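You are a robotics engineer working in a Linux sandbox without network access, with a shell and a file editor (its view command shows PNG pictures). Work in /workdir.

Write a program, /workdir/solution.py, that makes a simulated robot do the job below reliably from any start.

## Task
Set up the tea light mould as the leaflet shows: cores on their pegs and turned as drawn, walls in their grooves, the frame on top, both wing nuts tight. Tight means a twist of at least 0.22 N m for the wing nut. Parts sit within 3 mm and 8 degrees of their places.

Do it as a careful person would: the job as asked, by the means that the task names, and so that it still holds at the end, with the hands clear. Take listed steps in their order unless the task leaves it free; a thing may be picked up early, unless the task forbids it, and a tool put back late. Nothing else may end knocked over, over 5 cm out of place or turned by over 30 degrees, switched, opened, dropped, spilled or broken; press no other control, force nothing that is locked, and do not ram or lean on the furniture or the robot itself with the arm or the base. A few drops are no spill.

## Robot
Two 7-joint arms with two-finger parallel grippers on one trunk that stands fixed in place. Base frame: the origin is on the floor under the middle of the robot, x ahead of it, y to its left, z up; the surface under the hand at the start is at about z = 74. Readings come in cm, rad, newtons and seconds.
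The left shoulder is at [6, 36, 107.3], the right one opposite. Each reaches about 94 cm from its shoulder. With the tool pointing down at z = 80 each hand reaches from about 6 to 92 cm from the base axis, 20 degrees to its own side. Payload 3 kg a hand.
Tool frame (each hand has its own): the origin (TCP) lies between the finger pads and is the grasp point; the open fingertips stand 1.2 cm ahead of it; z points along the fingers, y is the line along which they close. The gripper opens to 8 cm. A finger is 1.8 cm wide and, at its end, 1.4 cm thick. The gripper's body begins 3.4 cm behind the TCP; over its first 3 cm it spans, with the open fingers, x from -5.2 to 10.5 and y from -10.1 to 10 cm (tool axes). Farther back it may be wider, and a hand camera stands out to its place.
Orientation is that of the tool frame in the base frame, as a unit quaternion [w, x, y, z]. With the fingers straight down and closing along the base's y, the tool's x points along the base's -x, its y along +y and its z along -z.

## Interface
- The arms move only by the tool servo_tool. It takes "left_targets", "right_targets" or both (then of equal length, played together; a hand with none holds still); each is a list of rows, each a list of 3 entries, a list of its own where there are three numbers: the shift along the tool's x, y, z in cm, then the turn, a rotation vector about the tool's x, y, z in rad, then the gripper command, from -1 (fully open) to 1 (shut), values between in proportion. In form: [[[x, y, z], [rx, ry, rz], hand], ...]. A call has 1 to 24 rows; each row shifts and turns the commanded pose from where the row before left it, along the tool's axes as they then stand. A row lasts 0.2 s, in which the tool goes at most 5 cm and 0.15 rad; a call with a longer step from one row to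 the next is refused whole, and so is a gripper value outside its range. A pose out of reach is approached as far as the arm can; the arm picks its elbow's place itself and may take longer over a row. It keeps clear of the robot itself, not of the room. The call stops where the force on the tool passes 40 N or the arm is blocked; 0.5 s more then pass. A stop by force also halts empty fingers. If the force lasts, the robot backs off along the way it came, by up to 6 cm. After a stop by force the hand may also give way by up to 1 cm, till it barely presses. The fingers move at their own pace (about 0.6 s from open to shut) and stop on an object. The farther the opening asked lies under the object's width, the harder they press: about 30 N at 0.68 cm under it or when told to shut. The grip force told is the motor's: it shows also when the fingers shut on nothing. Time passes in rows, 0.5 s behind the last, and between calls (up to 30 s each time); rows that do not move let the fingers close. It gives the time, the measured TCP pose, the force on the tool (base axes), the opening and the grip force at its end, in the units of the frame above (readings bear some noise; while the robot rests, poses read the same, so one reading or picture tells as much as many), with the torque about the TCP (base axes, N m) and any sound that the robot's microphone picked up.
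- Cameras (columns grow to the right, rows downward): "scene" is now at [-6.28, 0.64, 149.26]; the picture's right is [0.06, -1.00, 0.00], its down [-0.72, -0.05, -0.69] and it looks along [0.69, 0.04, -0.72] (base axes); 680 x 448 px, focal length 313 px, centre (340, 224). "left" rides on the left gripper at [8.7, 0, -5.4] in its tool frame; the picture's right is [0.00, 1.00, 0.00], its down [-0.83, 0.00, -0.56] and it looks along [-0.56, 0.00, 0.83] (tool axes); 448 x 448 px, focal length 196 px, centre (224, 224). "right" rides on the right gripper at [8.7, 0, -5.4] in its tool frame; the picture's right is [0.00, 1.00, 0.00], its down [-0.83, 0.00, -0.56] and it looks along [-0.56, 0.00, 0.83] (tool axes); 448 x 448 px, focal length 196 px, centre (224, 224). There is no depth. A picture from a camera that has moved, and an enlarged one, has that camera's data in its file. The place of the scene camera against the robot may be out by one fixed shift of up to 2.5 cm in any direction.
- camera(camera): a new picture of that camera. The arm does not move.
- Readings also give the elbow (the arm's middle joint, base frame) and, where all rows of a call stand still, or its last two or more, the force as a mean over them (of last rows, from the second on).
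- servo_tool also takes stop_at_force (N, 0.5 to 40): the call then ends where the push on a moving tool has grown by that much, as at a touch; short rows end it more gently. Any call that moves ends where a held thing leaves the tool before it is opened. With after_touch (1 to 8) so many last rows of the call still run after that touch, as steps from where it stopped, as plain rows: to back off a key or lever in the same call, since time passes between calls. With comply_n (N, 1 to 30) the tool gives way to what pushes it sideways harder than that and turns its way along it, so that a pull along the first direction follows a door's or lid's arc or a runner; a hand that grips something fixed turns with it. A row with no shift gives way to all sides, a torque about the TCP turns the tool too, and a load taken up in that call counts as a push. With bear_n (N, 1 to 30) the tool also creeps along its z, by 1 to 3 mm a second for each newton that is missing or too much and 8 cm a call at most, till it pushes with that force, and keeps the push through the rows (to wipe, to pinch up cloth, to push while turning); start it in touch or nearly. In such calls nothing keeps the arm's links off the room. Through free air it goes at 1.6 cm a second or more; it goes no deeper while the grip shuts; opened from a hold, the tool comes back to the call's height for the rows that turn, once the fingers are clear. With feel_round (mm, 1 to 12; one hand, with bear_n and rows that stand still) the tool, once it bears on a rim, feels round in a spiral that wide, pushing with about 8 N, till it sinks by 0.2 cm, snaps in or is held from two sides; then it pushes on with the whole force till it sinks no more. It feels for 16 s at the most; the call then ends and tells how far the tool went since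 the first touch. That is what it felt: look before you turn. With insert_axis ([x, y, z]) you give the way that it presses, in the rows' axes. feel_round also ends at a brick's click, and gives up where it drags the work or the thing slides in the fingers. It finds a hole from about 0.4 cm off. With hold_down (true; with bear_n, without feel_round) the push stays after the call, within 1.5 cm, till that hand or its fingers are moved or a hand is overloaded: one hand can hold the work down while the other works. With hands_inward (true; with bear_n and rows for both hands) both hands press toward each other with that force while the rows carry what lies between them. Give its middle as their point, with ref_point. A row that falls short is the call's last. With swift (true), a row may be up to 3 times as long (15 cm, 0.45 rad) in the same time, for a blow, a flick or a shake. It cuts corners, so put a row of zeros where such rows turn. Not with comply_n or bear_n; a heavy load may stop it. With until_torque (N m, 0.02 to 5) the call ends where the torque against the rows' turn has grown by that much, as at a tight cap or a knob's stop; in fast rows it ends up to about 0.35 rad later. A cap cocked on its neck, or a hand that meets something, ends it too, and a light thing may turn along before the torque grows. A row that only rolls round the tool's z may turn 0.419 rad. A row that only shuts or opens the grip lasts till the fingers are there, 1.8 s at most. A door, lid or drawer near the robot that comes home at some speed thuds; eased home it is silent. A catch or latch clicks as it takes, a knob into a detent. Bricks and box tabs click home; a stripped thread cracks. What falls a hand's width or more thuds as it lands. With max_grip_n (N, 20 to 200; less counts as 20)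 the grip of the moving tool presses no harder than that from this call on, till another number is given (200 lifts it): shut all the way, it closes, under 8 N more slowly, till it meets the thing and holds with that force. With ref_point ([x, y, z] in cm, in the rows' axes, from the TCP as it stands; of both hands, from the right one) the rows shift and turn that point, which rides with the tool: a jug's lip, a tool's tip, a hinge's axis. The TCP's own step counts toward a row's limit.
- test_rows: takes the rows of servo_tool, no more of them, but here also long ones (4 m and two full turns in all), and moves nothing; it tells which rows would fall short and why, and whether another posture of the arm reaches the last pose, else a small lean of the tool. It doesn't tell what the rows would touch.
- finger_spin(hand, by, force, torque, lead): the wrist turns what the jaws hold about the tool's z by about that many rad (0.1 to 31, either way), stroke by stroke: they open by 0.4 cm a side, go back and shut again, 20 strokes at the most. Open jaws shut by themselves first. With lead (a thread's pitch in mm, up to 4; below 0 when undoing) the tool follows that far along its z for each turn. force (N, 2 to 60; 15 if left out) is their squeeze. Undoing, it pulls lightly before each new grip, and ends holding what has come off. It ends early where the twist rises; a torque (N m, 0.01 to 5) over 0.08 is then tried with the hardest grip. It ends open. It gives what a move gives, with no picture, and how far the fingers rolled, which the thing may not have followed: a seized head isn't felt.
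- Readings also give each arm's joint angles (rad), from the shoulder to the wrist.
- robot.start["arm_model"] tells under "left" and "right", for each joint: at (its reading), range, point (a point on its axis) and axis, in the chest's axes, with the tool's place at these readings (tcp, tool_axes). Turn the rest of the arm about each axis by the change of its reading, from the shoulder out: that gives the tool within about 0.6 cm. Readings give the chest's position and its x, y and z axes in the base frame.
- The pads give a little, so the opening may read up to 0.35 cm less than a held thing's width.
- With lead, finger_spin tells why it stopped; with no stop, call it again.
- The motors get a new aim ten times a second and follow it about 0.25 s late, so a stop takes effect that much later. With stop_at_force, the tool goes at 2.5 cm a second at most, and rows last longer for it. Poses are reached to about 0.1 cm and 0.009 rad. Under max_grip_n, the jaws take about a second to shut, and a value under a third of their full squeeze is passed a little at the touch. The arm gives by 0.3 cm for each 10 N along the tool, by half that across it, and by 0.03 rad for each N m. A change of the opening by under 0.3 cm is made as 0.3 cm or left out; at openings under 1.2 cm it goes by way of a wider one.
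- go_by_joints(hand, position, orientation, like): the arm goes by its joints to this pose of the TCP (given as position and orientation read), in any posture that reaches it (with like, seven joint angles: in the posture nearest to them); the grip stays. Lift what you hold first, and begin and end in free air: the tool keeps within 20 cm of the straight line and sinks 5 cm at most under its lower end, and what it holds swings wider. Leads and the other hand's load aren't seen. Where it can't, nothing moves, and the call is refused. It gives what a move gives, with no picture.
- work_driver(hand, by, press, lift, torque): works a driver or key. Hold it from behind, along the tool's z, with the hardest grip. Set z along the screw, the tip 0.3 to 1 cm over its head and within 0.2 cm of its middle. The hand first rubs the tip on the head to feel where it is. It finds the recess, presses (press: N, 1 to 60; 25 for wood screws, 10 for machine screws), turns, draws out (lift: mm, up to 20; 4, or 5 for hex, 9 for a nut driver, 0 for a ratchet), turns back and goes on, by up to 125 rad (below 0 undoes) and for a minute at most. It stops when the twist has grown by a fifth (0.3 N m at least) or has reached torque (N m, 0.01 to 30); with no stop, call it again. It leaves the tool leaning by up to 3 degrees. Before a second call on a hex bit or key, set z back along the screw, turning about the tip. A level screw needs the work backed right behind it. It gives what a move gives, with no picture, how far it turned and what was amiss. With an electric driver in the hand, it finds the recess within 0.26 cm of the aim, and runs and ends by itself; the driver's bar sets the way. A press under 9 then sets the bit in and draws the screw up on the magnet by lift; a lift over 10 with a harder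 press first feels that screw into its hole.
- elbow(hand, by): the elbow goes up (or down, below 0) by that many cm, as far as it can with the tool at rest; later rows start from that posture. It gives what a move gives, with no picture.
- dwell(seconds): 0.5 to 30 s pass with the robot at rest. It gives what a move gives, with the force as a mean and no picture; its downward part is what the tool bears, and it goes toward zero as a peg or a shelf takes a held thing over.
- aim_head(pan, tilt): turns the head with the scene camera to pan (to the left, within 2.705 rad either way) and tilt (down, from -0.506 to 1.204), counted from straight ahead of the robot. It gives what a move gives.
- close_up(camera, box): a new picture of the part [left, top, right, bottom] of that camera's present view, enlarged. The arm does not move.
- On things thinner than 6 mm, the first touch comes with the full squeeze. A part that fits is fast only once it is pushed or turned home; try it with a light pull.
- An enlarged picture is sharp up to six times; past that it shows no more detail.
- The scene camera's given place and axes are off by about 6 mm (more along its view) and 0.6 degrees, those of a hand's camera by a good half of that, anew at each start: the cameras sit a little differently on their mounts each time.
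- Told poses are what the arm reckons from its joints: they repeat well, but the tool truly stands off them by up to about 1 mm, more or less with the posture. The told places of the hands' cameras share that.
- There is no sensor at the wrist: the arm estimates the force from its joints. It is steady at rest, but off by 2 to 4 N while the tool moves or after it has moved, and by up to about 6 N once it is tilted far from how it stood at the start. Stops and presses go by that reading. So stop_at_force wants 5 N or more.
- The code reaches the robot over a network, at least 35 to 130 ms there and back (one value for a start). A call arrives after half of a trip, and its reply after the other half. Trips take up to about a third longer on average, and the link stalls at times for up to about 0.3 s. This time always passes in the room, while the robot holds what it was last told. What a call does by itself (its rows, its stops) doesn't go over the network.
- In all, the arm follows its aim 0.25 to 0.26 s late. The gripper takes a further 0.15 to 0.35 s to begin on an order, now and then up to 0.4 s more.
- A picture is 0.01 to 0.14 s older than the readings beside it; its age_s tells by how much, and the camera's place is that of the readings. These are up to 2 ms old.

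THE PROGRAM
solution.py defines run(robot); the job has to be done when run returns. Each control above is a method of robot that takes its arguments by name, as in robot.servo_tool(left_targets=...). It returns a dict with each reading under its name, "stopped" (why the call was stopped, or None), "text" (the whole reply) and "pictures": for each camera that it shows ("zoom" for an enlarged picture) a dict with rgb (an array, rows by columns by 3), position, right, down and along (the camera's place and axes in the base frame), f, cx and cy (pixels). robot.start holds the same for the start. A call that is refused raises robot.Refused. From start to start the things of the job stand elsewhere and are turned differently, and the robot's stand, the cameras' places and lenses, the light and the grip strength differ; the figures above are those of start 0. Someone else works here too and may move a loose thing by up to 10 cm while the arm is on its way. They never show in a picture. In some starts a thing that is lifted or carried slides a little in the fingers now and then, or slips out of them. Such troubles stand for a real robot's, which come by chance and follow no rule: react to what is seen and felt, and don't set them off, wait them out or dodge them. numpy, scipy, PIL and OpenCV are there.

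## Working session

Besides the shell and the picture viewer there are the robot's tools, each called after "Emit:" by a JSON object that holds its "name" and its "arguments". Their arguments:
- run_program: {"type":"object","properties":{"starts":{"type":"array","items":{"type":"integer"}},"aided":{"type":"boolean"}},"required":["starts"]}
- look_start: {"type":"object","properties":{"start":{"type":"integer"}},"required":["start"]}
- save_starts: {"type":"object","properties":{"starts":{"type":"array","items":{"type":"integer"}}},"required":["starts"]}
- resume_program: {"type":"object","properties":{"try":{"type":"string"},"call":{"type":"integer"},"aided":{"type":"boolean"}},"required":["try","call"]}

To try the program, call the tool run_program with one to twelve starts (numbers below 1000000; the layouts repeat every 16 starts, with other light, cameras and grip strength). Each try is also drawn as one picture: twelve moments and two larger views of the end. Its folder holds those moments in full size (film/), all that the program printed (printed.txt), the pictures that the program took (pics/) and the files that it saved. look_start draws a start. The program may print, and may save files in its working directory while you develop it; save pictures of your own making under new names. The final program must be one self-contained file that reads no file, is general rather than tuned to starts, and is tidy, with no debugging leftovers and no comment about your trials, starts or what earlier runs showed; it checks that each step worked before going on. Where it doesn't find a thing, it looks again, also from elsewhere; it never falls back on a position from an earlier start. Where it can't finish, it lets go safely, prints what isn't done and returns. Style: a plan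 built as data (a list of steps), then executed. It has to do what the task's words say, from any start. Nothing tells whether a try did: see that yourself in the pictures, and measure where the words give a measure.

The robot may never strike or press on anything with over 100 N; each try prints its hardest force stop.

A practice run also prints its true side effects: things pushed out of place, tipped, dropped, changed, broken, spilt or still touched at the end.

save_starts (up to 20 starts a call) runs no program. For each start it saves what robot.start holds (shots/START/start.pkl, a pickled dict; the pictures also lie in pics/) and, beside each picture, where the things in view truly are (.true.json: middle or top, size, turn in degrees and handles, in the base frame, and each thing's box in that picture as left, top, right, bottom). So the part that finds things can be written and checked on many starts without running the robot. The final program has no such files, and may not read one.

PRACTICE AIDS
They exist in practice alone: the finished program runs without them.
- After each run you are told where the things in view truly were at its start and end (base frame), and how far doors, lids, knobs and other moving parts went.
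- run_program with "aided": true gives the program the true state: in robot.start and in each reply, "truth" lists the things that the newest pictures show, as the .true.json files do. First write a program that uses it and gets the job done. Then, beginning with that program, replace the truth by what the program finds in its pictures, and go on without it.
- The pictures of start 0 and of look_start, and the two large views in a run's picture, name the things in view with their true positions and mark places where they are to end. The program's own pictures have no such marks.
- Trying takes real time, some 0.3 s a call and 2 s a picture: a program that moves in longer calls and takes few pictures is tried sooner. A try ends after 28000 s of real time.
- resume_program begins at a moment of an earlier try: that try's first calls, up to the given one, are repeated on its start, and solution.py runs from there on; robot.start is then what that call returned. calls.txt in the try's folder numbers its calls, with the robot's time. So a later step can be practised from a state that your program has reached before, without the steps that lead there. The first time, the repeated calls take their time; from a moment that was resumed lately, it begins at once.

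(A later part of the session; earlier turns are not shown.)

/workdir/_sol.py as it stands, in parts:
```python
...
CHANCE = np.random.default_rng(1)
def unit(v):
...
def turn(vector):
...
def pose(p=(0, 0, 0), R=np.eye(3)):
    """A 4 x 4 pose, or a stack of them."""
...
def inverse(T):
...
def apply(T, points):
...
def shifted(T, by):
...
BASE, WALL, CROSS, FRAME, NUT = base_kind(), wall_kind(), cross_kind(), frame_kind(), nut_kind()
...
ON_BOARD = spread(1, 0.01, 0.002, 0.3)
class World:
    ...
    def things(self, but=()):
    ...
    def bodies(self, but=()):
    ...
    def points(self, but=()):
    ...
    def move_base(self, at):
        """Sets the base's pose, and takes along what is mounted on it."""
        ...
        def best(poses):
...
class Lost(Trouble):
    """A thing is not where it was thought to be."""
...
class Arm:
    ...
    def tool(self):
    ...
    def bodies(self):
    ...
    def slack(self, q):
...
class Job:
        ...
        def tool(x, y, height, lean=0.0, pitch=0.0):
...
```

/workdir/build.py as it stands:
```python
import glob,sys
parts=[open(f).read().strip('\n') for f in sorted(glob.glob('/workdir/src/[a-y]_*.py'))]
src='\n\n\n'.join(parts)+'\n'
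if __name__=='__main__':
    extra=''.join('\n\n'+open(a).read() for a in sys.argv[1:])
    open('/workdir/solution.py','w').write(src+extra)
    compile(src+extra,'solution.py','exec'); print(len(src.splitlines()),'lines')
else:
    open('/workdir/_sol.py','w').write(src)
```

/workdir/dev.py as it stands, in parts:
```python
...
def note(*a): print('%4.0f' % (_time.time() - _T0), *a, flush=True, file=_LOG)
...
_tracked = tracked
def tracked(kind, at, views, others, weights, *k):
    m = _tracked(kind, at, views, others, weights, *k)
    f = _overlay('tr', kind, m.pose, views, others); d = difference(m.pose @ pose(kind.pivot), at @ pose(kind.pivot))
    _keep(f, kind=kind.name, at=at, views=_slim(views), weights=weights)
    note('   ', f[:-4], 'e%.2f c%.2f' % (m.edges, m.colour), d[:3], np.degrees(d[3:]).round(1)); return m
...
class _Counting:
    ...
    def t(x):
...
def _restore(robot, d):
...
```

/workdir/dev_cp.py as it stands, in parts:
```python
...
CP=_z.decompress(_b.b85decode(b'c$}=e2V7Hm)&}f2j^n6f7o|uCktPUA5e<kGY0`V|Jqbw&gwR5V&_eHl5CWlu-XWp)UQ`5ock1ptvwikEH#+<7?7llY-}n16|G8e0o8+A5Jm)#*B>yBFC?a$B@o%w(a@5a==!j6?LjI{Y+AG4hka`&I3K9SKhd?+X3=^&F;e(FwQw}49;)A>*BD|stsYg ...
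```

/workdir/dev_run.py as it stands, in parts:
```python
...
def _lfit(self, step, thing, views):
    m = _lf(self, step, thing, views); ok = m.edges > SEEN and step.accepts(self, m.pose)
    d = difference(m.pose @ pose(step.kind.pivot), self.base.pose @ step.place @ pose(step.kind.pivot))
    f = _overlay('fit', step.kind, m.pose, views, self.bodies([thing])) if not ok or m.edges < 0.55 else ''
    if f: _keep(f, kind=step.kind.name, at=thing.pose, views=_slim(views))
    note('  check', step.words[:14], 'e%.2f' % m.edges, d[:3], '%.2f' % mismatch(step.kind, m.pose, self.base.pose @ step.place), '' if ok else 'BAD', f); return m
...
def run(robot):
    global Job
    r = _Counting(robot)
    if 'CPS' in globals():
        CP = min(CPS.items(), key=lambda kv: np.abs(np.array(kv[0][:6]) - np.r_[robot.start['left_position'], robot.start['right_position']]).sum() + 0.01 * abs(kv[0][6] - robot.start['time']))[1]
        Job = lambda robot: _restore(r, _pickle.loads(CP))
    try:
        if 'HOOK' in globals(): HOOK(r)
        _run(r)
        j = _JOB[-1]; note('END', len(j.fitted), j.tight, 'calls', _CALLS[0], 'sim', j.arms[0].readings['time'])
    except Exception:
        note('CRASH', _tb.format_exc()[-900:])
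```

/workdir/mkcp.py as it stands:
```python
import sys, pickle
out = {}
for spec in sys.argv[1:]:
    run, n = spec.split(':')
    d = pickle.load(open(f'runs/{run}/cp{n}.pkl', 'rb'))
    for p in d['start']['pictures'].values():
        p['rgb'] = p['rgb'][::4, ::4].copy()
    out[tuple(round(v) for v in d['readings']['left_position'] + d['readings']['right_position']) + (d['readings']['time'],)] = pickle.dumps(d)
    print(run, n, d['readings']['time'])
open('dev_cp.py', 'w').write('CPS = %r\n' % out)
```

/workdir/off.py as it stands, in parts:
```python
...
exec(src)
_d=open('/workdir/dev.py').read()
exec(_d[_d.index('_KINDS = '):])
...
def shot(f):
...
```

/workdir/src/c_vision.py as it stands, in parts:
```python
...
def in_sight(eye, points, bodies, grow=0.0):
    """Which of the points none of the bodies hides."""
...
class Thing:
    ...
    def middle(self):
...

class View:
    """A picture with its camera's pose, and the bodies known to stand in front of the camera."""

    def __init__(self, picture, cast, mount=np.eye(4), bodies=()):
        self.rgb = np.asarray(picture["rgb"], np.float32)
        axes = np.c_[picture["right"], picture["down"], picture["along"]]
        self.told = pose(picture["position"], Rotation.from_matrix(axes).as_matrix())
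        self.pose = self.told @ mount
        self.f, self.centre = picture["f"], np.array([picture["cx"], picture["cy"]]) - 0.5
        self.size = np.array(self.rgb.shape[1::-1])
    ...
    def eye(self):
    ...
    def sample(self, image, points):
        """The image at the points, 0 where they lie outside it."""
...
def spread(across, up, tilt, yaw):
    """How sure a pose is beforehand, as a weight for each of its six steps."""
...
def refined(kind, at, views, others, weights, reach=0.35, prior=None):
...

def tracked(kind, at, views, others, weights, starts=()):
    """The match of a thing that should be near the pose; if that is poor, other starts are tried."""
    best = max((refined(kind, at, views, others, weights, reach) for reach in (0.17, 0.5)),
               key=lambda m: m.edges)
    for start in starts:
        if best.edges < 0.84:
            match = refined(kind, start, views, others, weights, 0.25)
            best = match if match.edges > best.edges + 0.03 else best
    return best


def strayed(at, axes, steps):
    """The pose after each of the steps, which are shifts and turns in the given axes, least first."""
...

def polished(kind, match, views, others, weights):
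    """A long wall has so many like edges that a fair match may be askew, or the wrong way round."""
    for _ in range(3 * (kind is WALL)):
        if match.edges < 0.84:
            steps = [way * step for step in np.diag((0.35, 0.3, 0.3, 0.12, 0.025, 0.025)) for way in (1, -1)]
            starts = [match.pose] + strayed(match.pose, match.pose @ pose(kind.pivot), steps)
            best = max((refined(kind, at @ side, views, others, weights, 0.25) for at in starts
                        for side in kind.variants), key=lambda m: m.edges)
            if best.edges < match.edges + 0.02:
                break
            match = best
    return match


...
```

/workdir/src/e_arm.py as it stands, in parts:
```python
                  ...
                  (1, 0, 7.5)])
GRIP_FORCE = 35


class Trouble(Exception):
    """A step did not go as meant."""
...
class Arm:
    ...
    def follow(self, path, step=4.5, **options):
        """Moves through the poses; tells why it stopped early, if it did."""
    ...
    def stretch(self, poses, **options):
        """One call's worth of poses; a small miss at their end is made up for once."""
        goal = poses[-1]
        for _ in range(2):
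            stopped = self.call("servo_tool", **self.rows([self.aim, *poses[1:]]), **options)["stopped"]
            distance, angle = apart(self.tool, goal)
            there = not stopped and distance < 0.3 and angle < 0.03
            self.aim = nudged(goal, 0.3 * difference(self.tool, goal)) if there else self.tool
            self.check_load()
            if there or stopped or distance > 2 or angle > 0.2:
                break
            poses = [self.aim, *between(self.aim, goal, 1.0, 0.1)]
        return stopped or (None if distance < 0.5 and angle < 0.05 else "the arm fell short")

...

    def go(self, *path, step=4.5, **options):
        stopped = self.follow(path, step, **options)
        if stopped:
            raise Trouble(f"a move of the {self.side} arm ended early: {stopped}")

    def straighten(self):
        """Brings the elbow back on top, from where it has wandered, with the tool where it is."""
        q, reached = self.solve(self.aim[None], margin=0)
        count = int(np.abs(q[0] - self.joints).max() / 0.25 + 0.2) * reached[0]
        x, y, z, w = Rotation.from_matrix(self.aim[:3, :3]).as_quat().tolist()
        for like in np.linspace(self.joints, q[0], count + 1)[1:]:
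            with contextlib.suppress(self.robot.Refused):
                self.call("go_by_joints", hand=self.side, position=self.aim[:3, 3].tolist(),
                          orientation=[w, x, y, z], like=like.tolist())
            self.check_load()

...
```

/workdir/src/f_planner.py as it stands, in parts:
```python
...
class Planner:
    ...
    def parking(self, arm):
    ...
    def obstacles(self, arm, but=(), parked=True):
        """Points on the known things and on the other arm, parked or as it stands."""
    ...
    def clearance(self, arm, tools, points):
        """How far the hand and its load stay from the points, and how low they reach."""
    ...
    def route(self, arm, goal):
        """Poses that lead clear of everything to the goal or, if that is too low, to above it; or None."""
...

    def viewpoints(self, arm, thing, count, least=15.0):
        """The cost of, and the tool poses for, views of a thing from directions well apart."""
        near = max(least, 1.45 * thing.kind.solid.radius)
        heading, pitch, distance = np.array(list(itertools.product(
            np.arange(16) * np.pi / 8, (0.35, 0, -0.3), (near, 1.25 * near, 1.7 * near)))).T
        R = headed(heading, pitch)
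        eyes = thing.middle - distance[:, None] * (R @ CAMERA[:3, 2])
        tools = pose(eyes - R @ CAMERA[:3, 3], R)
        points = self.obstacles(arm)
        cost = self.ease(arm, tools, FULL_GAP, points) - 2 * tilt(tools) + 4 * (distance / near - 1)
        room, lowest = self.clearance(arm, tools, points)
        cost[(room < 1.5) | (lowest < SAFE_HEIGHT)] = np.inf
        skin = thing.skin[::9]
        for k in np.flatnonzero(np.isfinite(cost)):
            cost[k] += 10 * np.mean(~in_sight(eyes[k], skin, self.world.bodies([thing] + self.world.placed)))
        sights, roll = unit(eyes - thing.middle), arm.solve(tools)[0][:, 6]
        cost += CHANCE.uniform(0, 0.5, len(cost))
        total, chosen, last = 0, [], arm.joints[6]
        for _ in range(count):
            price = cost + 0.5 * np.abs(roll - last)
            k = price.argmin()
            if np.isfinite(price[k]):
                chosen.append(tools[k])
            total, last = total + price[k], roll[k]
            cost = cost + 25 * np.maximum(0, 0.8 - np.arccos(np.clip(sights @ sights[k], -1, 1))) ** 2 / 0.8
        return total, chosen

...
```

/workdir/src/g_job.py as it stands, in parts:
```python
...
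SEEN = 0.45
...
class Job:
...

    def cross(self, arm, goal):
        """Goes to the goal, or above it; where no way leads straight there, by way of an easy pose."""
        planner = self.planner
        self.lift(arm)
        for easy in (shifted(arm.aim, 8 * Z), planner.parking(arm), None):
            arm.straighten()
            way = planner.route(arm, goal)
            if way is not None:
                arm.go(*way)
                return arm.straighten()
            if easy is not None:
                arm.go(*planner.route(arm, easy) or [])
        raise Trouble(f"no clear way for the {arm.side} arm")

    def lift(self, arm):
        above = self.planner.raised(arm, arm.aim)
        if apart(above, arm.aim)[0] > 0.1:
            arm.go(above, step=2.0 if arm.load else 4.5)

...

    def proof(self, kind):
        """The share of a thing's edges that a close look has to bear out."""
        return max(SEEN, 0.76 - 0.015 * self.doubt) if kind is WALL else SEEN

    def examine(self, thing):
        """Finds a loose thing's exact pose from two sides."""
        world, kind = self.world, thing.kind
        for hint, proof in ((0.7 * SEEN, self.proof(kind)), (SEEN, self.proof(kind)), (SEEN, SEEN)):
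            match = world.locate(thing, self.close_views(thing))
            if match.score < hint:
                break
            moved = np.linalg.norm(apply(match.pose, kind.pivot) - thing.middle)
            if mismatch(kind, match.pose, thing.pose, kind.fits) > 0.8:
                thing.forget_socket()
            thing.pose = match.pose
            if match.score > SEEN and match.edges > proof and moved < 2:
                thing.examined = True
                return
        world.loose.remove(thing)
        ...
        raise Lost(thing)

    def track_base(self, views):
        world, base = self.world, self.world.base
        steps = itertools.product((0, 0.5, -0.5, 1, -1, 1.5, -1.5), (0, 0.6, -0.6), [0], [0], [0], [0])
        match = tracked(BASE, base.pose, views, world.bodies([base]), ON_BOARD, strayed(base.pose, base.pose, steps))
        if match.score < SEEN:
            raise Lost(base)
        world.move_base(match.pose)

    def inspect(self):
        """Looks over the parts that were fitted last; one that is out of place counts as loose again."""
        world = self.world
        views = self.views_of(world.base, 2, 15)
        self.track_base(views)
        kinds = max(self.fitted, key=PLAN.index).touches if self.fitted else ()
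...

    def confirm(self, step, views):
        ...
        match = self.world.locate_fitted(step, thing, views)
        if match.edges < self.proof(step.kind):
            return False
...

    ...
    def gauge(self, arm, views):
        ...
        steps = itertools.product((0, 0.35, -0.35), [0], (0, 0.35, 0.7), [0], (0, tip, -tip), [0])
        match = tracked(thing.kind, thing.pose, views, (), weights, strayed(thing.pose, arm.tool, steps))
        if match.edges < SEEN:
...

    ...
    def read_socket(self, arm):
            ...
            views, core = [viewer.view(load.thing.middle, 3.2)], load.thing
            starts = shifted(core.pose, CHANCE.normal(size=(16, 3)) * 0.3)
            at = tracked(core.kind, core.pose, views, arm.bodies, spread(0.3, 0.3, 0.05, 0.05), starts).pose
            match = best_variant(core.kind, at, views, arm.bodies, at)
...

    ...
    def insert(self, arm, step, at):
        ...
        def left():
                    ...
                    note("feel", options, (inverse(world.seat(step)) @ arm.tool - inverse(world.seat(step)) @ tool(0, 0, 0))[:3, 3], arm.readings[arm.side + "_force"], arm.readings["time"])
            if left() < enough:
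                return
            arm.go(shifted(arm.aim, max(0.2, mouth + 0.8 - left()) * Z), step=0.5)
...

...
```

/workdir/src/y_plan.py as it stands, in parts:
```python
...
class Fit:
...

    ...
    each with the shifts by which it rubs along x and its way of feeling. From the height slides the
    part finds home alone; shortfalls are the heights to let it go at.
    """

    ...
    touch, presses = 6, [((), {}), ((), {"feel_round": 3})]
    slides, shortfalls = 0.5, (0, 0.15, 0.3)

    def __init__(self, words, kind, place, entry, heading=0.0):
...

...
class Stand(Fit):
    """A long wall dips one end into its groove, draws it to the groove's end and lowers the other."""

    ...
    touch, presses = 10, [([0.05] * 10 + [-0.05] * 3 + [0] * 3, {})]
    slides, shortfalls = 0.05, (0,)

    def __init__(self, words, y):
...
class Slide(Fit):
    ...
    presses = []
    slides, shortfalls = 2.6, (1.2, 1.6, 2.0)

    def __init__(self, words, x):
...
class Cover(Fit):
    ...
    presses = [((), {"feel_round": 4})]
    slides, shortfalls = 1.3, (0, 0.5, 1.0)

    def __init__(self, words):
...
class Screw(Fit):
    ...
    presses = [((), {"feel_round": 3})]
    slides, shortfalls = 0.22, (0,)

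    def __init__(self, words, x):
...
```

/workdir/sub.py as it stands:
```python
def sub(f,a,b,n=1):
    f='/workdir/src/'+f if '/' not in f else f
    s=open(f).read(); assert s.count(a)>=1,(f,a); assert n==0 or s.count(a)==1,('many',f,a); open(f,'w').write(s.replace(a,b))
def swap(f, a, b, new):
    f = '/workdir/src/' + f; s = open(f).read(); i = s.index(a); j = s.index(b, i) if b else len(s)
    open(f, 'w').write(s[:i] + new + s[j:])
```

View /tmp/a.png

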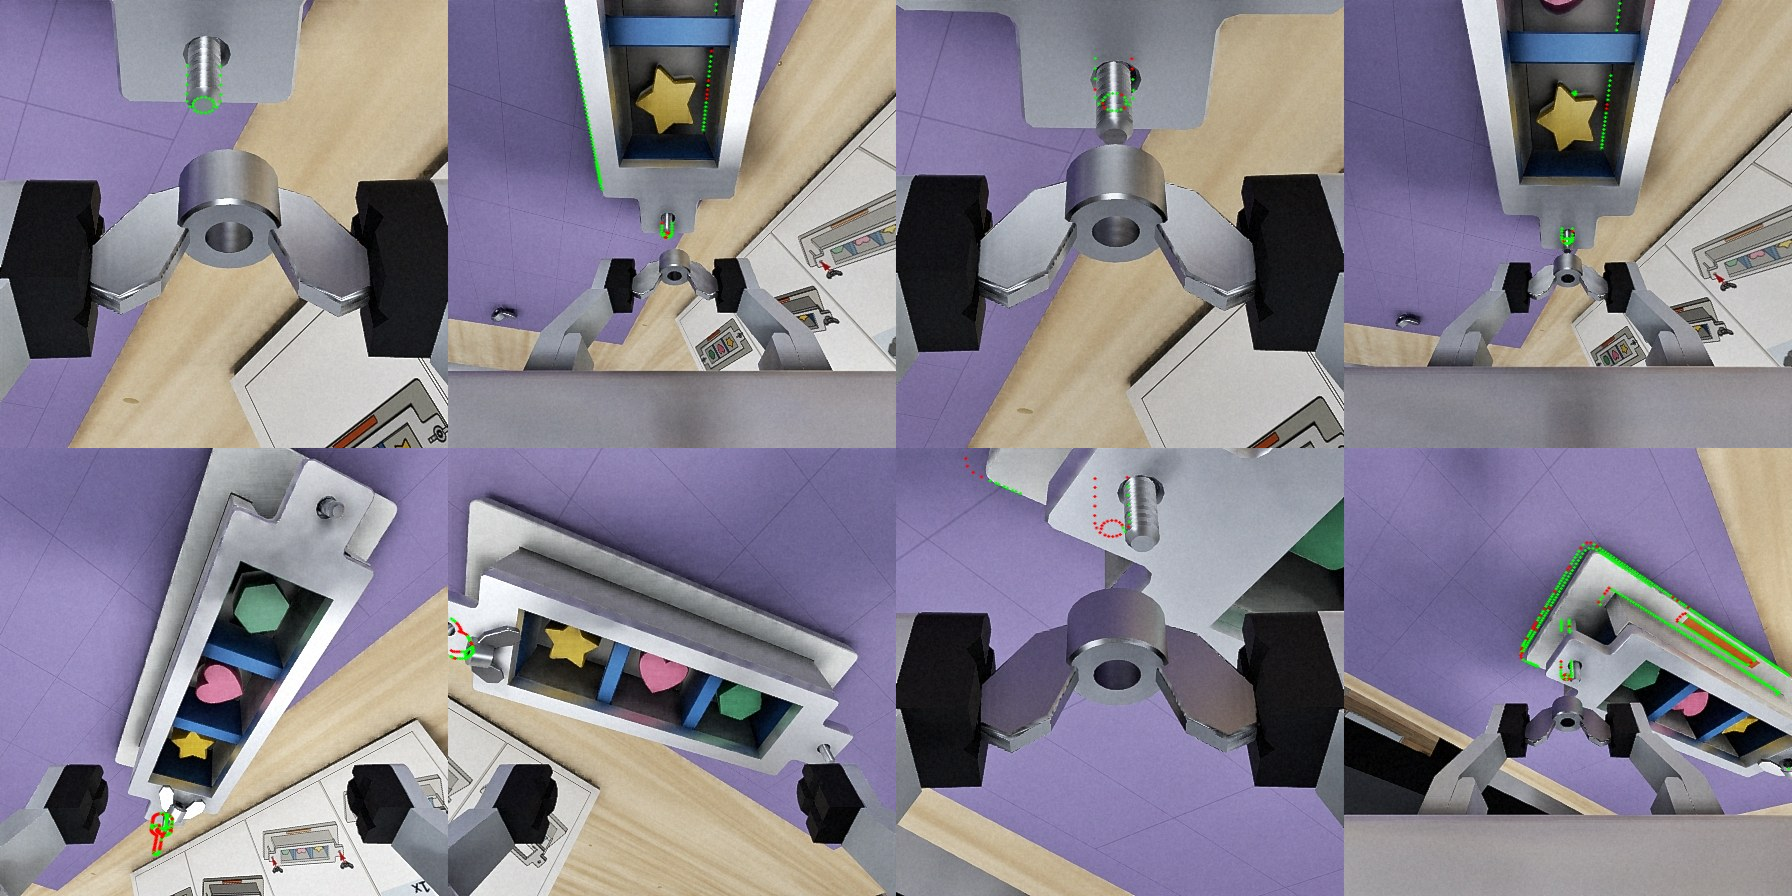

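```bash
cd /workdir && tail -12 runs/037_start26/calls.txt; grep -E "stroke|gbj" runs/037_start26/log.txt | tail -6 | cut -c1-220; ls runs/037_start26/film runs/037_start26/ | grep -v "^o[0-9]" | tr '\n' ' '
```

```text
1097 1688.0 s servo_tool
1098 1689.2 s servo_tool
1099 1689.9 s servo_tool
1100 1691.3 s servo_tool
1101 1692.5 s servo_tool
1102 1693.2 s servo_tool
1103 1694.7 s go_by_joints
1104 1694.8 s test_rows
1105 1696.8 s servo_tool
1106 1727.9 s go_by_joints
1107 1728.0 s test_rows
1108 1730.2 s servo_tool
1899 stroke left h0.13 came 3.15 None [0.0, -0.02, 0.09] [[-0.4, 0.3, -1.7], [0.4, 0.5, -0.1]]
1934 stroke right h0.09 came 3.15 None [-0.16, -0.14, -0.19] [[-0.9, -1.8, -1.0], [0.6, 1.6, 0.7]]
1970 stroke left h0.08 came 3.15 None [-0.13, 0.07, 0.01] [[0.4, 0.6, -1.2], [0.7, 0.4, 1.4]]
2011 stroke right h0.04 came 2.53 stopped in row 20 (right hand): the torque grew by the amount asked; the commanded pose is now the measured one [0.03, 0.04, 0.16] [[-0.6, -0.6, -2.7], [0.0, -0.4, 1.2]]
2050 stroke left h0.03 came 2.12 stopped in row 17 (left hand): the torque grew by the amount asked; the commanded pose is now the measured one [0.15, -0.3, 0.25] [[-1.4, -0.9, -1.5], [0.9, 0.0, 1.1]]
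2071 stroke right h-1.00 came 0.10 stopped in row 3 (right hand): the torque grew by the amount asked; the commanded pose is now the measured one [-0.17, 0.13, 0.11] [[0.4, 1.7, -0.6], [1.5, -1.6, 0.8]]
runs/037_start26/: calls.txt cp238.pkl cp297.pkl cp325.pkl cp371.pkl cp444.pkl cp482.pkl cp517.pkl cp561.pkl cp595.pkl cp640.pkl cp682.pkl cp710.pkl cp751.pkl cp789.pkl cp828.pkl cp898.pkl cp937.pkl cp977.pkl film film.png log.txt pics printed.txt solution.py  runs/037_start26/film: 00_0s.png 01_63s.png 02_139s.png 03_202s.png 04_283s.png 05_394s.png 06_612s.png 07_849s.png 08_1054s.png 09_1233s.png 10_1519s.png 11_1730s.png 
```

View /workdir/runs/037_start26/film.png

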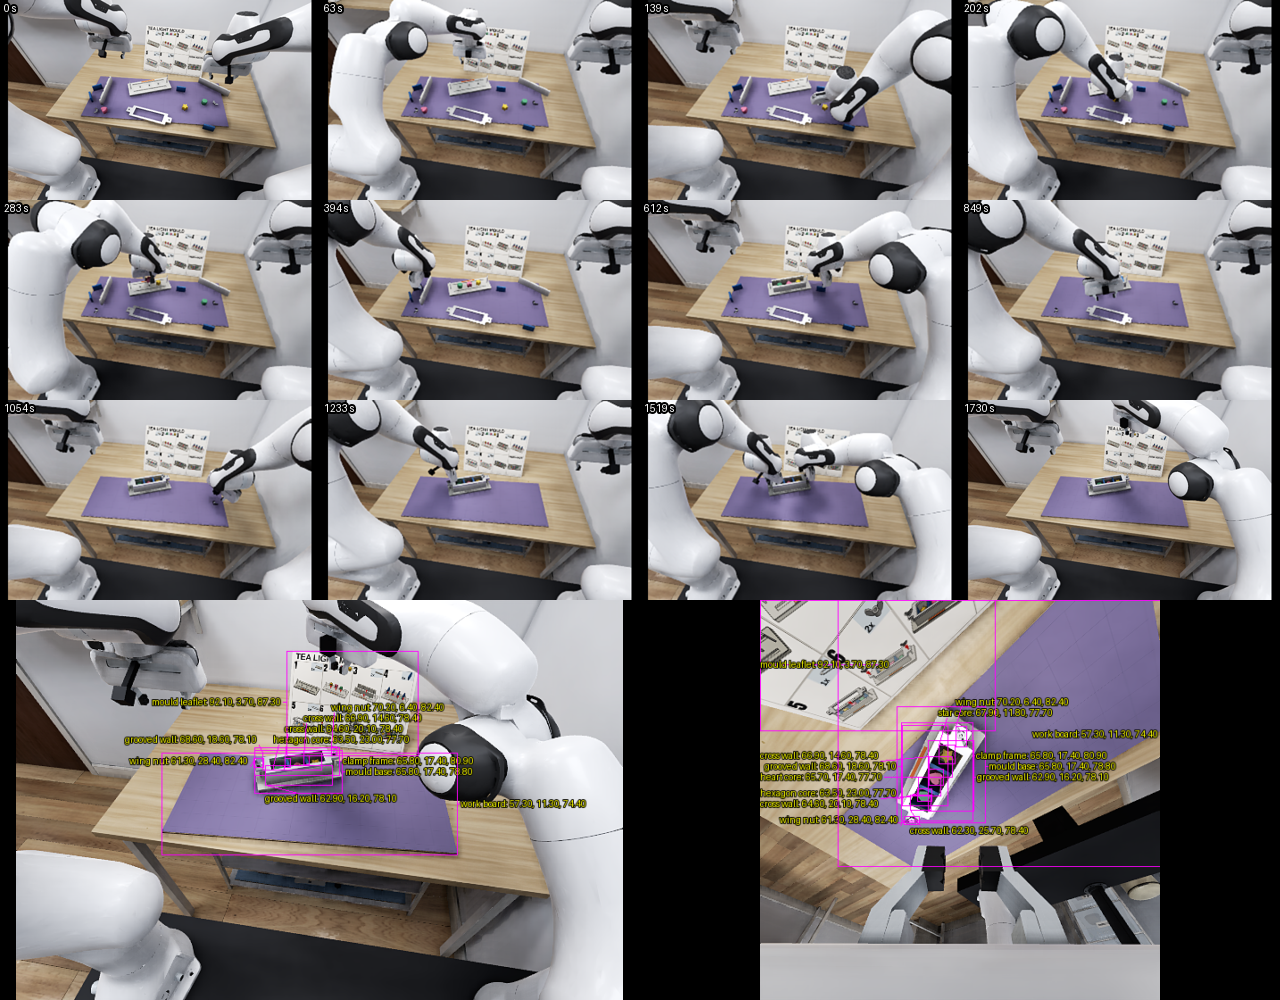

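```bash
cd /workdir && python3 - <<'E'
from sub import sub, swap
sub('c_vision.py', '''class View:
''', '''class Assembly:
    """Things taken as one shape, in the axes of the first, that is matched like a kind."""

    def __init__(self, things):
        first = things[0]
        self.bodies = [(t.kind.solid, inverse(first.pose) @ t.pose) for t in things]
        self.middle, self.colour, self.shiny = first.kind.solid.middle, first.kind.colour, False
        self.solid, self.seen = self, []

    def edges(self, eye):
        """As those of a solid; they are worked out anew only for an eye well away from earlier ones."""
        for known, edges in self.seen:
            if np.linalg.norm(known - eye) < 2.5:
                return edges
        found = []
        for body in self.bodies:
            solid, at = body
            p, m, outline, marked = solid.edges(apply(inverse(at), eye))
            keep = in_sight(eye, apply(at, p), [b for b in self.bodies if b is not body], 0.08)
            found.append((apply(at, p)[keep], m[keep] @ at[:3, :3].T, outline[keep], marked[keep]))
        self.seen.append((eye, [np.concatenate(v) for v in zip(*found)]))
        return self.seen[-1][1]


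class View:
''')
swap('g_job.py', '    def track_base(self, views):', '    def inspect(self):', '''    def track_base(self, views):
        """Finds the mould roughly by all that is on it, then finely by the base's own edges."""
        world, base = self.world, self.world.base
        whole = [base] + world.placed
        steps = itertools.product((0, 0.5, -0.5, 1, -1, 1.5, -1.5), (0, 0.6, -0.6), [0], [0], [0], [0])
        match = tracked(Assembly(whole), base.pose, views, world.bodies(whole), ON_BOARD,
                        strayed(base.pose, base.pose, steps), enough=0.72 if world.placed else 0.84)
        if match.edges < SEEN:
            raise Lost(base)
        world.move_base(match.pose)
        world.move_base(refined(BASE, base.pose, views, world.bodies([base]), spread(0.1, 0.01, 0.002, 0.01), 0.17).pose)

''')
sub('c_vision.py', 'def tracked(kind, at, views, others, weights, starts=()):', 'def tracked(kind, at, views, others, weights, starts=(), enough=0.84):')
sub('c_vision.py', '''    for start in starts:
        if best.edges < 0.84:''', '''    for start in starts:
        if best.edges < enough:''')
sub('/workdir/dev.py', '''def tracked(kind, at, views, others, weights, *k):
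    m = _tracked(kind, at, views, others, weights, *k)
''', '''def tracked(kind, at, views, others, weights, *k, **kw):
    m = _tracked(kind, at, views, others, weights, *k, **kw)
    if isinstance(kind, Assembly): kind.name, kind.pivot = BASE.name, BASE.pivot
''')
E
cat > t_as.py <<'E'
exec(open("off.py").read())
import random
fs=['runs/037_start26/o%03d_tr_mould.pkl'%n for n in (102,104,105,115,117)]+random.Random(1).sample(sorted(glob.glob('runs/034_start2[1-5]/o*_tr_mould.pkl')),26)
for f in fs:
    k,at,views,W=shot(f); base=W.base; whole=[base]+W.placed
    steps = list(itertools.product((0, 0.5, -0.5, 1, -1, 1.5, -1.5), (0, 0.6, -0.6), [0], [0], [0], [0]))
    held=[t for t in W.loose if t.middle[2]>77.5]
    t0=time.time(); old=tracked(BASE,at,views,W.bodies([base]),ON_BOARD,strayed(at,at,steps)); t1=time.time()
    A=Assembly(whole); m=tracked(A,at,views,W.bodies(whole),ON_BOARD,strayed(at,at,steps),0.72); t2=time.time()
    off=at@pose((0.8,0.3,0)); m2=tracked(A,off,views,W.bodies(whole),ON_BOARD,strayed(off,off,steps),0.72); t3=time.time()
    W.move_base(m.pose); r=refined(BASE,m.pose,views,W.bodies([base]),spread(0.1,0.01,0.002,0.01),0.17)
    d=lambda m:(inverse(at)@m.pose)[:2,3]
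    print(f[9:21],len(W.placed),'old %.2f'%old.edges,d(old),'asm %.2f'%m.edges,d(m),'fine %.2f'%r.edges,d(r),'from off %.2f'%m2.edges,d(m2),'%.1f %.1f %.1f'%(t1-t0,t2-t1,t3-t2))
E
python3 t_as.py
```

```text
start26/o102 10 old 0.83 [-0.09  0.24] asm 0.77 [-0.04  0.22] fine 0.74 [-0.09  0.23] from off 0.81 [0.03 0.21] 1.3 0.1 0.2
start26/o104 10 old 0.72 [ 0.94 -0.  ] asm 0.86 [ 0.17 -0.01] fine 0.76 [ 0.15 -0.  ] from off 0.64 [ 1.08 -0.01] 1.4 0.1 0.5
start26/o105 11 old 0.71 [-0.52  0.07] asm 0.60 [ 0.05 -0.24] fine 0.69 [ 0.03 -0.24] from off 0.80 [-0.84 -0.25] 2.6 2.1 2.3
start26/o115 11 old 0.75 [ 0.37 -0.44] asm 0.88 [-0.26 -0.43] fine 0.88 [-0.26 -0.42] from off 0.88 [-0.26 -0.43] 2.2 0.2 0.9
start26/o117 11 old 0.86 [-0.61  0.02] asm 0.85 [-0.63  0.02] fine 0.86 [-0.61  0.02] from off 0.84 [-0.62  0.03] 0.5 0.3 0.5
start21/o114 11 old 0.60 [-0.51 -0.57] asm 0.79 [ 0.01 -0.28] fine 0.80 [-0.01 -0.29] from off 0.78 [ 0.03 -0.29] 1.2 0.1 0.4
start24/o065 5 old 0.86 [0.01 0.1 ] asm 0.82 [0.01 0.08] fine 0.84 [0.01 0.09] from off 0.83 [0.01 0.08] 0.2 0.2 0.4
start25/o113 12 old 0.80 [0.04 0.02] asm 0.73 [0.06 0.01] fine 0.78 [0.04 0.03] from off 0.59 [0.58 0.01] 2.4 0.3 2.0
start25/o080 9 old 0.79 [ 0.03 -0.12] asm 0.85 [ 0.02 -0.11] fine 0.80 [ 0.03 -0.11] from off 0.80 [ 0.08 -0.12] 2.8 0.3 1.7
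start21/o054 5 old 0.88 [0.03 0.17] asm 0.85 [0.03 0.18] fine 0.87 [0.03 0.18] from off 0.85 [0.03 0.18] 0.2 0.2 0.5
start22/o081 7 old 0.79 [0. 0.] asm 0.82 [0.02 0.03] fine 0.79 [0.01 0.02] from off 0.76 [ 0.   -0.02] 2.9 0.3 2.1
start21/o089 10 old 0.84 [ 0.04 -0.03] asm 0.81 [ 0.04 -0.03] fine 0.84 [ 0.04 -0.02] from off 0.62 [ 0.94 -0.03] 2.6 0.3 1.9
start24/o010 0 old 0.91 [-0.04 -0.02] asm 0.91 [-0.04 -0.02] fine 0.92 [-0.04 -0.02] from off 0.72 [ 0.96 -0.02] 0.2 0.1 1.5
start25/o079 8 old 0.85 [0.   0.02] asm 0.87 [0.01 0.03] fine 0.86 [0.   0.03] from off 0.58 [0.61 0.03] 0.2 0.1 1.1
start23/o093 10 old 0.80 [-0.06  0.1 ] asm 0.85 [-0.03  0.08] fine 0.77 [-0.05  0.09] from off 0.85 [-0.04  0.09] 2.8 0.3 0.8
start23/o128 11 old 0.86 [ 0.01 -0.01] asm 0.88 [0.01 0.01] fine 0.85 [ 0.01 -0.01] from off 0.87 [0.01 0.02] 0.2 0.2 0.5
start24/o125 12 old 0.78 [-0.01 -0.09] asm 0.82 [ 0.03 -0.05] fine 0.75 [ 0.02 -0.08] from off 0.77 [ 0.05 -0.09] 2.3 0.2 0.5
start23/o041 4 old 0.91 [0.01 0.11] asm 0.82 [-0.03  0.11] fine 0.89 [-0.01  0.11] from off 0.82 [0.06 0.11] 0.2 0.2 0.5
start22/o048 3 old 0.89 [0.01 0.04] asm 0.87 [0.03 0.03] fine 0.89 [0.01 0.04] from off 0.72 [0.41 0.04] 0.3 0.2 0.2
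start21/o073 8 old 0.79 [ 0.03 -0.01] asm 0.77 [ 0.04 -0.02] fine 0.79 [ 0.02 -0.02] from off 0.56 [ 0.97 -0.02] 2.7 0.3 2.6
start23/o132 12 old 0.79 [-0.07 -0.1 ] asm 0.75 [-0.09 -0.09] fine 0.79 [-0.07 -0.1 ] from off 0.75 [-0.1  -0.09] 2.7 0.3 1.7
start21/o030 2 old 0.91 [-0.03 -0.02] asm 0.89 [-0.03 -0.02] fine 0.91 [-0.03 -0.02] from off 0.69 [ 0.64 -0.02] 0.2 0.1 1.1
start23/o044 5 old 0.82 [-0.06  0.01] asm 0.80 [-0.04  0.01] fine 0.81 [-0.05  0.01] from off 0.60 [-0.05  0.14] 3.0 0.3 2.8
start23/o079 8 old 0.86 [-0.    0.02] asm 0.83 [-0.01  0.01] fine 0.84 [-0.    0.02] from off 0.70 [ 0.01 -0.05] 0.2 0.2 1.3
start24/o091 8 old 0.89 [-0.01 -0.01] asm 0.86 [-0.01 -0.01] fine 0.88 [-0.01 -0.01] from off 0.60 [-0.09 -0.02] 0.2 0.1 1.3
start21/o009 0 old 0.88 [ 0.02 -0.03] asm 0.88 [ 0.02 -0.03] fine 0.88 [ 0.02 -0.03] from off 0.79 [ 0.78 -0.02] 0.2 0.1 0.1
start25/o037 3 old 0.88 [-0.04  0.05] asm 0.84 [0.04 0.06] fine 0.89 [0.03 0.06] from off 0.65 [0.75 0.05] 0.3 0.2 1.7
start23/o088 10 old 0.84 [0.   0.01] asm 0.83 [0.   0.01] fine 0.84 [-0.01  0.01] from off 0.60 [0.9  0.01] 0.3 0.3 2.2
start22/o089 8 old 0.82 [-0.01 -0.04] asm 0.83 [-0.03 -0.04] fine 0.82 [-0.01 -0.03] from off 0.82 [-0.04 -0.05] 2.9 0.3 2.4
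start25/o053 5 old 0.85 [ 0.09 -0.19] asm 0.81 [ 0.08 -0.23] fine 0.86 [ 0.09 -0.21] from off 0.81 [ 0.09 -0.24] 0.2 0.2 1.0
start22/o064 4 old 0.85 [ 0.06 -0.01] asm 0.83 [0.07 0.02] fine 0.86 [ 0.05 -0.01] from off 0.83 [0.07 0.02] 0.2 0.2 0.2
```

```bash
cd /workdir && python3 - <<'E'
from sub import sub, swap
swap('c_vision.py', 'def tracked(', 'def polished(', '''def tracked(kind, at, views, others, weights, moves=(), enough=0.84):
    """The match of a thing that should be near the pose.

    If that is poor, the moves give other starts, from the best pose so far and from the given one.
    """
    best = max((refined(kind, at, views, others, weights, reach) for reach in (0.17, 0.5)),
               key=lambda m: m.edges)
    for origin, move in itertools.product((best.pose, at), moves):
        if best.edges < enough:
            match = refined(kind, move @ origin, views, others, weights, 0.25)
            best = match if match.edges > best.edges + 0.03 else best
    return best


def strays(axes, steps):
    """Moves in the room by the steps, which are shifts and turns in the given axes, least first."""
    steps = sorted(steps, key=np.count_nonzero)
    return [axes @ pose(step[:3], turn(step[3:])) @ inverse(axes) for step in steps if any(step)]


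''')
sub('c_vision.py', '''[match.pose] + strayed(match.pose, match.pose @ pose(kind.pivot), steps)''', '''[match.pose] + [move @ match.pose for move in strays(match.pose @ pose(kind.pivot), steps)]''')
sub('g_job.py', '''        steps = itertools.product((0, 0.5, -0.5, 1, -1, 1.5, -1.5), (0, 0.6, -0.6), [0], [0], [0], [0])
''', '''        steps = [x * np.eye(6)[0] for x in (0.35, -0.35, 0.7, -0.7, 1.05, -1.05, 1.4, -1.4)]
        steps += itertools.product((0, 0.6, -0.6), (0.7, -0.7), [0], [0], [0], [0])
''')
sub('g_job.py', 'strayed(base.pose, base.pose, steps), enough=0.72 if', 'strays(base.pose, steps), enough=0.78 if')
sub('g_job.py', 'strayed(thing.pose, arm.tool, steps)', 'strays(arm.tool, steps)')
sub('g_job.py', '''            starts = shifted(core.pose, CHANCE.normal(size=(16, 3)) * 0.3)
''', '''            moves = pose(CHANCE.normal(size=(12, 3)) * 0.3)
''')
sub('g_job.py', 'spread(0.3, 0.3, 0.05, 0.05), starts)', 'spread(0.3, 0.3, 0.05, 0.05), moves)')
# proofs
swap('g_job.py', '    def proof(self, kind):', '    def examine', '''    def proves(self, match, share):
        """Whether the views bear out this share of a thing's edges; after troubles less will do."""
        return match.edges > max(SEEN, share - 0.015 * self.doubt)

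''')
sub('g_job.py', '''        for hint, proof in ((0.7 * SEEN, self.proof(kind)), (SEEN, self.proof(kind)), (SEEN, SEEN)):
''', '''        proof = Stand.proof if kind is WALL else SEEN
        for hint, share in ((0.7 * SEEN, proof), (SEEN, proof), (SEEN, SEEN)):
''')
sub('g_job.py', 'match.edges > proof and moved', 'self.proves(match, share) and moved')
sub('g_job.py', 'if match.edges < self.proof(step.kind):', 'if not self.proves(match, step.proof):')
sub('g_job.py', '''        if match.edges < SEEN:
            raise Lost(nut)''', '''        if not self.proves(match, 0.55):
            raise Lost(nut)''')
sub('g_job.py', '            if left() < enough:\n', '            if -0.5 < left() < enough:\n')
swap('g_job.py', '    def cross(self, arm, goal):', '    def lift(', '''    def cross(self, arm, goal):
        """Goes to the goal, or above it; where no way leads straight there, by way of easier poses."""
        planner = self.planner
        self.lift(arm)
        for attempt in range(5):
            arm.straighten()
            way = planner.route(arm, goal)
            if way is not None and arm.arrives(way):
                return arm.straighten()
            arm.arrives(planner.detour(arm, attempt))
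        raise Trouble(f"no clear way for the {arm.side} arm")

''')
sub('f_planner.py', '''    def viewpoints(''', '''    def detour(self, arm, attempt):
        """A way to a pose from which the arm moves more freely: nearer its shoulder, higher, or parked."""
        if attempt % 2:
            return self.route(arm, shifted(arm.aim, 8 * Z) if attempt == 1 else self.parking(arm)) or []
        inward = unit((arm.points[0] - arm.aim[:3, 3]) * (1, 1, 0))
        reach = np.linalg.norm((arm.points[0] - arm.aim[:3, 3])[:2])
        tools = shifted(arm.aim, np.outer(np.linspace(0, np.clip(reach - 55, -8, 8), 6), inward))
        room = self.clearance(arm, tools, self.obstacles(arm, parked=False))[0]
        return [tools[-1]] if room.min() > min(1.0, room[0] - 0.1) else []

    def viewpoints(''')
sub('e_arm.py', '''0.05 else "the arm fell short")''', '''0.05 else FELL_SHORT)''')
sub('e_arm.py', 'GRIP_FORCE = 35\n', 'GRIP_FORCE = 35\nFELL_SHORT = "the arm fell short"\n')
swap('e_arm.py', '    def go(self', '    def straighten', '''    def arrives(self, path, step=4.5, **options):
        """Moves through the poses, none of which should touch; tells whether the arm reached that far."""
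        stopped = self.follow(path, step, **options)
        if stopped and stopped != FELL_SHORT:
            raise Trouble(f"a move of the {self.side} arm ended early: {stopped}")
        return not stopped

    def go(self, *path, **options):
        if not self.arrives(path, **options):
            raise Trouble(f"the {self.side} arm fell short")

''')
sub('y_plan.py', '''part finds home alone; shortfalls are the heights to let it go at.
''', '''part finds home alone; shortfalls are the heights to let it go at. proof is the share of its edges
    that a look must find in place.
''')
sub('y_plan.py', '    slides, shortfalls = 0.5, (0, 0.15, 0.3)\n', '    slides, shortfalls, proof = 0.5, (0, 0.15, 0.3), 0.5\n')
sub('y_plan.py', '    slides, shortfalls = 0.05, (0,)\n', '    slides, shortfalls, proof = 0.05, (0,), 0.76\n')
sub('y_plan.py', '    slides, shortfalls = 2.6, (1.2, 1.6, 2.0)\n', '    slides, shortfalls, proof = 2.6, (1.2, 1.6, 2.0), 0.58\n')
sub('y_plan.py', '    slides, shortfalls = 1.3, (0, 0.5, 1.0)\n', '    slides, shortfalls, proof = 1.3, (0, 0.5, 1.0), 0.7\n')
sub('y_plan.py', '    slides, shortfalls = 0.22, (0,)\n', '    slides, shortfalls, proof = 0.22, (0,), 0.62\n')
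sub('/workdir/dev_run.py', 'ok = m.edges > SEEN and', 'ok = m.edges > step.proof and')
sub('/workdir/t_as.py', 'strayed(at,at,steps)); t1', 'strays(at,steps)); t1')
sub('/workdir/t_as.py', 'strayed(at,at,steps),0.72', 'strays(at,steps),0.78 if W.placed else .84')
sub('/workdir/t_as.py', 'strayed(off,off,steps),0.72', 'strays(off,steps),0.78 if W.placed else .84')
sub('/workdir/t_as.py', '''    steps = list(itertools.product((0, 0.5, -0.5, 1, -1, 1.5, -1.5), (0, 0.6, -0.6), [0], [0], [0], [0]))
''', '''    steps = [x * np.eye(6)[0] for x in (0.35, -0.35, 0.7, -0.7, 1.05, -1.05, 1.4, -1.4)]
    steps += itertools.product((0, 0.6, -0.6), (0.7, -0.7), [0], [0], [0], [0])
''')
E
python3 t_as.py | awk '{ $3="";$4=""; print }' | sed -E 's/ +/ /g; s/^([^ ]+ [0-9]+).*asm/\1 asm/' | cut -c1-110; grep -hE "check .*wing" runs/034_*/log.txt | grep -oE " e0\.[0-9]+" | sort | uniq -c | tr '\n' ' '
```

```text
start26/o102 10 asm 0.77 [-0.04 0.22] fine 0.74 [-0.09 0.23] from off 0.80 [0.04 0.21] 2.0 1.0 0.2
start26/o104 10 asm 0.86 [ 0.17 -0.01] fine 0.76 [ 0.15 -0. ] from off 0.86 [ 0.19 -0.01] 2.1 0.1 0.2
start26/o105 11 asm 0.80 [-0.84 -0.24] fine 0.79 [-0.83 -0.25] from off 0.57 [-0.84 0.12] 3.8 0.7 2.9
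start26/o115 11 asm 0.88 [-0.26 -0.43] fine 0.88 [-0.26 -0.42] from off 0.61 [ 0.19 -0.43] 2.9 0.2 1.6
start26/o117 11 asm 0.85 [-0.64 0.02] fine 0.86 [-0.61 0.02] from off 0.85 [-0.63 0.02] 0.4 0.3 0.6
start21/o114 11 asm 0.79 [ 0.01 -0.28] fine 0.80 [-0.01 -0.29] from off 0.78 [ 0.02 -0.28] 2.1 0.1 1.3
start24/o065 5 asm 0.82 [0.01 0.08] fine 0.84 [0.01 0.09] from off 0.84 [0. 0.07] 0.2 0.2 0.6
start25/o113 12 asm 0.73 [0.06 0.01] fine 0.78 [0.04 0.03] from off 0.73 [0.06 0.02] 3.8 3.2 2.7
start25/o080 9 asm 0.85 [ 0.02 -0.11] fine 0.80 [ 0.03 -0.11] from off 0.85 [ 0.03 -0.12] 3.7 0.3 0.7
start21/o054 5 asm 0.85 [0.03 0.18] fine 0.87 [0.03 0.18] from off 0.85 [0.03 0.18] 0.2 0.2 0.6
start22/o081 7 asm 0.82 [0.02 0.03] fine 0.79 [0.01 0.02] from off 0.82 [0.02 0.04] 3.8 0.3 0.8
start21/o089 10 asm 0.81 [ 0.04 -0.03] fine 0.84 [ 0.04 -0.02] from off 0.82 [ 0.05 -0.03] 3.5 0.3 0.6
start24/o010 0 asm 0.91 [-0.04 -0.02] fine 0.92 [-0.04 -0.02] from off 0.91 [ 0. -0.02] 0.2 0.1 0.4
start25/o079 8 asm 0.87 [0.01 0.03] fine 0.86 [0. 0.03] from off 0.87 [0.02 0.03] 0.2 0.1 0.2
start23/o093 10 asm 0.85 [-0.03 0.08] fine 0.77 [-0.05 0.09] from off 0.86 [-0.03 0.09] 3.6 0.3 0.5
start23/o128 11 asm 0.88 [0.01 0.01] fine 0.85 [ 0.01 -0.01] from off 0.88 [0.01 0. ] 0.2 0.2 0.3
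start24/o125 12 asm 0.82 [ 0.03 -0.05] fine 0.75 [ 0.02 -0.08] from off 0.82 [ 0.03 -0.06] 2.7 0.2 0.3
start23/o041 4 asm 0.82 [-0.03 0.11] fine 0.89 [-0.01 0.11] from off 0.82 [0.06 0.11] 0.2 0.2 0.5
start22/o048 3 asm 0.87 [0.03 0.03] fine 0.89 [0.01 0.04] from off 0.86 [0.03 0.03] 0.3 0.3 0.4
start21/o073 8 asm 0.77 [ 0.04 -0.02] fine 0.79 [ 0.02 -0.02] from off 0.77 [ 0.05 -0.02] 3.4 3.3 3.7
start23/o132 12 asm 0.75 [-0.09 -0.09] fine 0.79 [-0.07 -0.1 ] from off 0.76 [-0.09 -0.09] 4.0 2.8 2.4
start21/o030 2 asm 0.89 [-0.03 -0.02] fine 0.91 [-0.03 -0.02] from off 0.89 [-0.03 -0.02] 0.2 0.1 0.3
start23/o044 5 asm 0.80 [-0.04 0.01] fine 0.81 [-0.05 0.01] from off 0.80 [-0.04 0.01] 3.6 0.3 1.0
start23/o079 8 asm 0.83 [-0.01 0.01] fine 0.84 [-0. 0.02] from off 0.83 [-0. 0.01] 0.2 0.1 0.3
start24/o091 8 asm 0.86 [-0.01 -0.01] fine 0.88 [-0.01 -0.01] from off 0.86 [-0.01 -0.01] 0.2 0.1 0.3
start21/o009 0 asm 0.88 [ 0.02 -0.03] fine 0.88 [ 0.02 -0.03] from off 0.88 [ 0.02 -0.03] 0.2 0.1 0.2
start25/o037 3 asm 0.84 [0.04 0.06] fine 0.89 [0.03 0.06] from off 0.84 [0.03 0.06] 0.2 0.2 0.4
start23/o088 10 asm 0.83 [0. 0.01] fine 0.84 [-0.01 0.01] from off 0.84 [0. 0.01] 0.3 0.3 0.6
start22/o089 8 asm 0.83 [-0.03 -0.04] fine 0.82 [-0.01 -0.03] from off 0.83 [-0.03 -0.04] 3.9 0.3 0.8
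start25/o053 5 asm 0.81 [ 0.08 -0.23] fine 0.86 [ 0.09 -0.21] from off 0.81 [ 0.1 -0.2] 0.2 0.2 0.3
start22/o064 4 asm 0.83 [0.07 0.02] fine 0.86 [ 0.05 -0.01] from off 0.83 [0.07 0.02] 0.2 0.2 0.2
      1  e0.54       1  e0.58       1  e0.62       2  e0.63       1  e0.64       1  e0.74       2  e0.76       2  e0.77       4  e0.78      12  e0.79       6  e0.80       2  e0.81       3  e0.82       4  e0.83       9  e0.84       7  e0.85       8  e0.86       2  e0.87       1  e0.88 
```

```bash
cd /workdir && python3 - <<'E'
from sub import sub
sub('/workdir/dev_run.py', "        Job = lambda robot: _restore(r, _pickle.loads(CP))\n", "        Job = lambda _: globals().get('PATCH', lambda j, s: j)(_restore(r, _pickle.loads(CP)), robot.start)\n")
E
cat > dev_x.py <<'E'
def PATCH(job, start):
    job.arms[0].readings.update({k: v for k, v in start.items() if k not in ('pictures', 'arm_model')})
    for a in job.arms:
        a.aim, a.opening = a.tool, a.gap
        note(a.side, a.tool[:3, 3], a.joints, a.slack(a.joints))
    job.tight = job.unchecked = True
    return job
E
python3 mkcp.py 037_start26:977; python3 build.py dev.py dev_cp.py dev_x.py dev_run.py
```

```text
037_start26 977 1425.7
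2522 lines
```

Emit:
{"name": "resume_program", "arguments": {"try": "037_start26", "call": 1105, "aided": true}}

```text
start 26: the program ran to its end; ended at 1720 s after 13 calls; force stops 0; side effects: none; picture: runs/038_start26/film.png
truly, at the start (base frame, cm): mould base middle [65.8, 17.2, 78.8], turned 113.0 degrees; star core middle [51.5, -6.7, 76.1], turned 166.0 degrees; heart core middle [42.6, 38.5, 76.1], turned 46.0 degrees; hexagon core middle [57.4, -17.9, 76.1], turned 85.0 degrees; grooved wall middle [57.2, 42.8, 77.0], turned 4.0 degrees; grooved wall middle [71.0, -24.0, 77.0], turned -120.0 degrees; cross wall middle [50.3, 50.0, 76.8], turned 124.0 degrees; cross wall middle [58.7, 49.4, 76.8], turned -146.0 degrees; cross wall middle [65.5, -3.4, 76.8], turned 178.0 degrees; cross wall middle [40.0, -19.5, 76.0], turned -10.0 degrees; clamp frame middle [43.6, 13.3, 75.3], turned -99.0 degrees; wing nut middle [42.0, 43.5, 75.5], turned -167.0 degrees; wing nut middle [58.0, -24.3, 75.5], turned 41.0 degrees; work board middle [57.3, 11.3, 74.4], turned -86.0 degrees
truly, at the end (base frame, cm): mould base middle [65.8, 17.4, 78.8], turned 112.0 degrees; star core middle [67.9, 11.8, 77.7], turned 112.0 degrees; heart core middle [65.7, 17.4, 77.7], turned 112.0 degrees; hexagon core middle [63.5, 23.0, 77.7], turned -68.0 degrees; grooved wall middle [62.9, 16.2, 78.1], turned -68.0 degrees; grooved wall middle [68.6, 18.6, 78.1], turned 112.0 degrees; cross wall middle [69.2, 9.1, 78.4], turned 112.0 degrees; cross wall middle [64.6, 20.1, 78.4], turned -67.0 degrees; cross wall middle [66.9, 14.6, 78.4], turned 113.0 degrees; cross wall middle [62.3, 25.7, 78.4], turned -67.0 degrees; clamp frame middle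 [65.8, 17.4, 80.9], turned -68.0 degrees; wing nut middle [70.2, 6.4, 82.4], turned -13.0 degrees; wing nut middle [61.3, 28.4, 82.4], turned -121.0 degrees
The mould is set up.
```

```bash
cd /workdir && cut -c1-170 runs/038_start26/log.txt; python3 build.py dev.py dev_run.py
```

```text
1387 left [61.26 28.48 86.57] [ 0.28  0.35 -0.14  2.2   0.09  0.6   0.63] [2.58 1.38 2.72 0.84 2.78 1.17 1.44]
1387 right [ 70.16   6.32 110.03] [ 0.55  0.98  0.13  0.48 -0.11  1.68 -1.89] [2.32 0.75 2.74 0.38 2.76 1.44 1.76]
1405     o001_tr_mould e0.73 c0.67 [0.   0.02 0.01] [ 0.  -0.  -0.5]
1405   check second wing nu e0.70 [ 0.01  0.01 -0.77] 1.98  
1406   check first wing nut e0.71 [-0.    0.01 -0.74] 1.54  
1409 END 12 True calls 990 sim 1720.4
2522 lines
```

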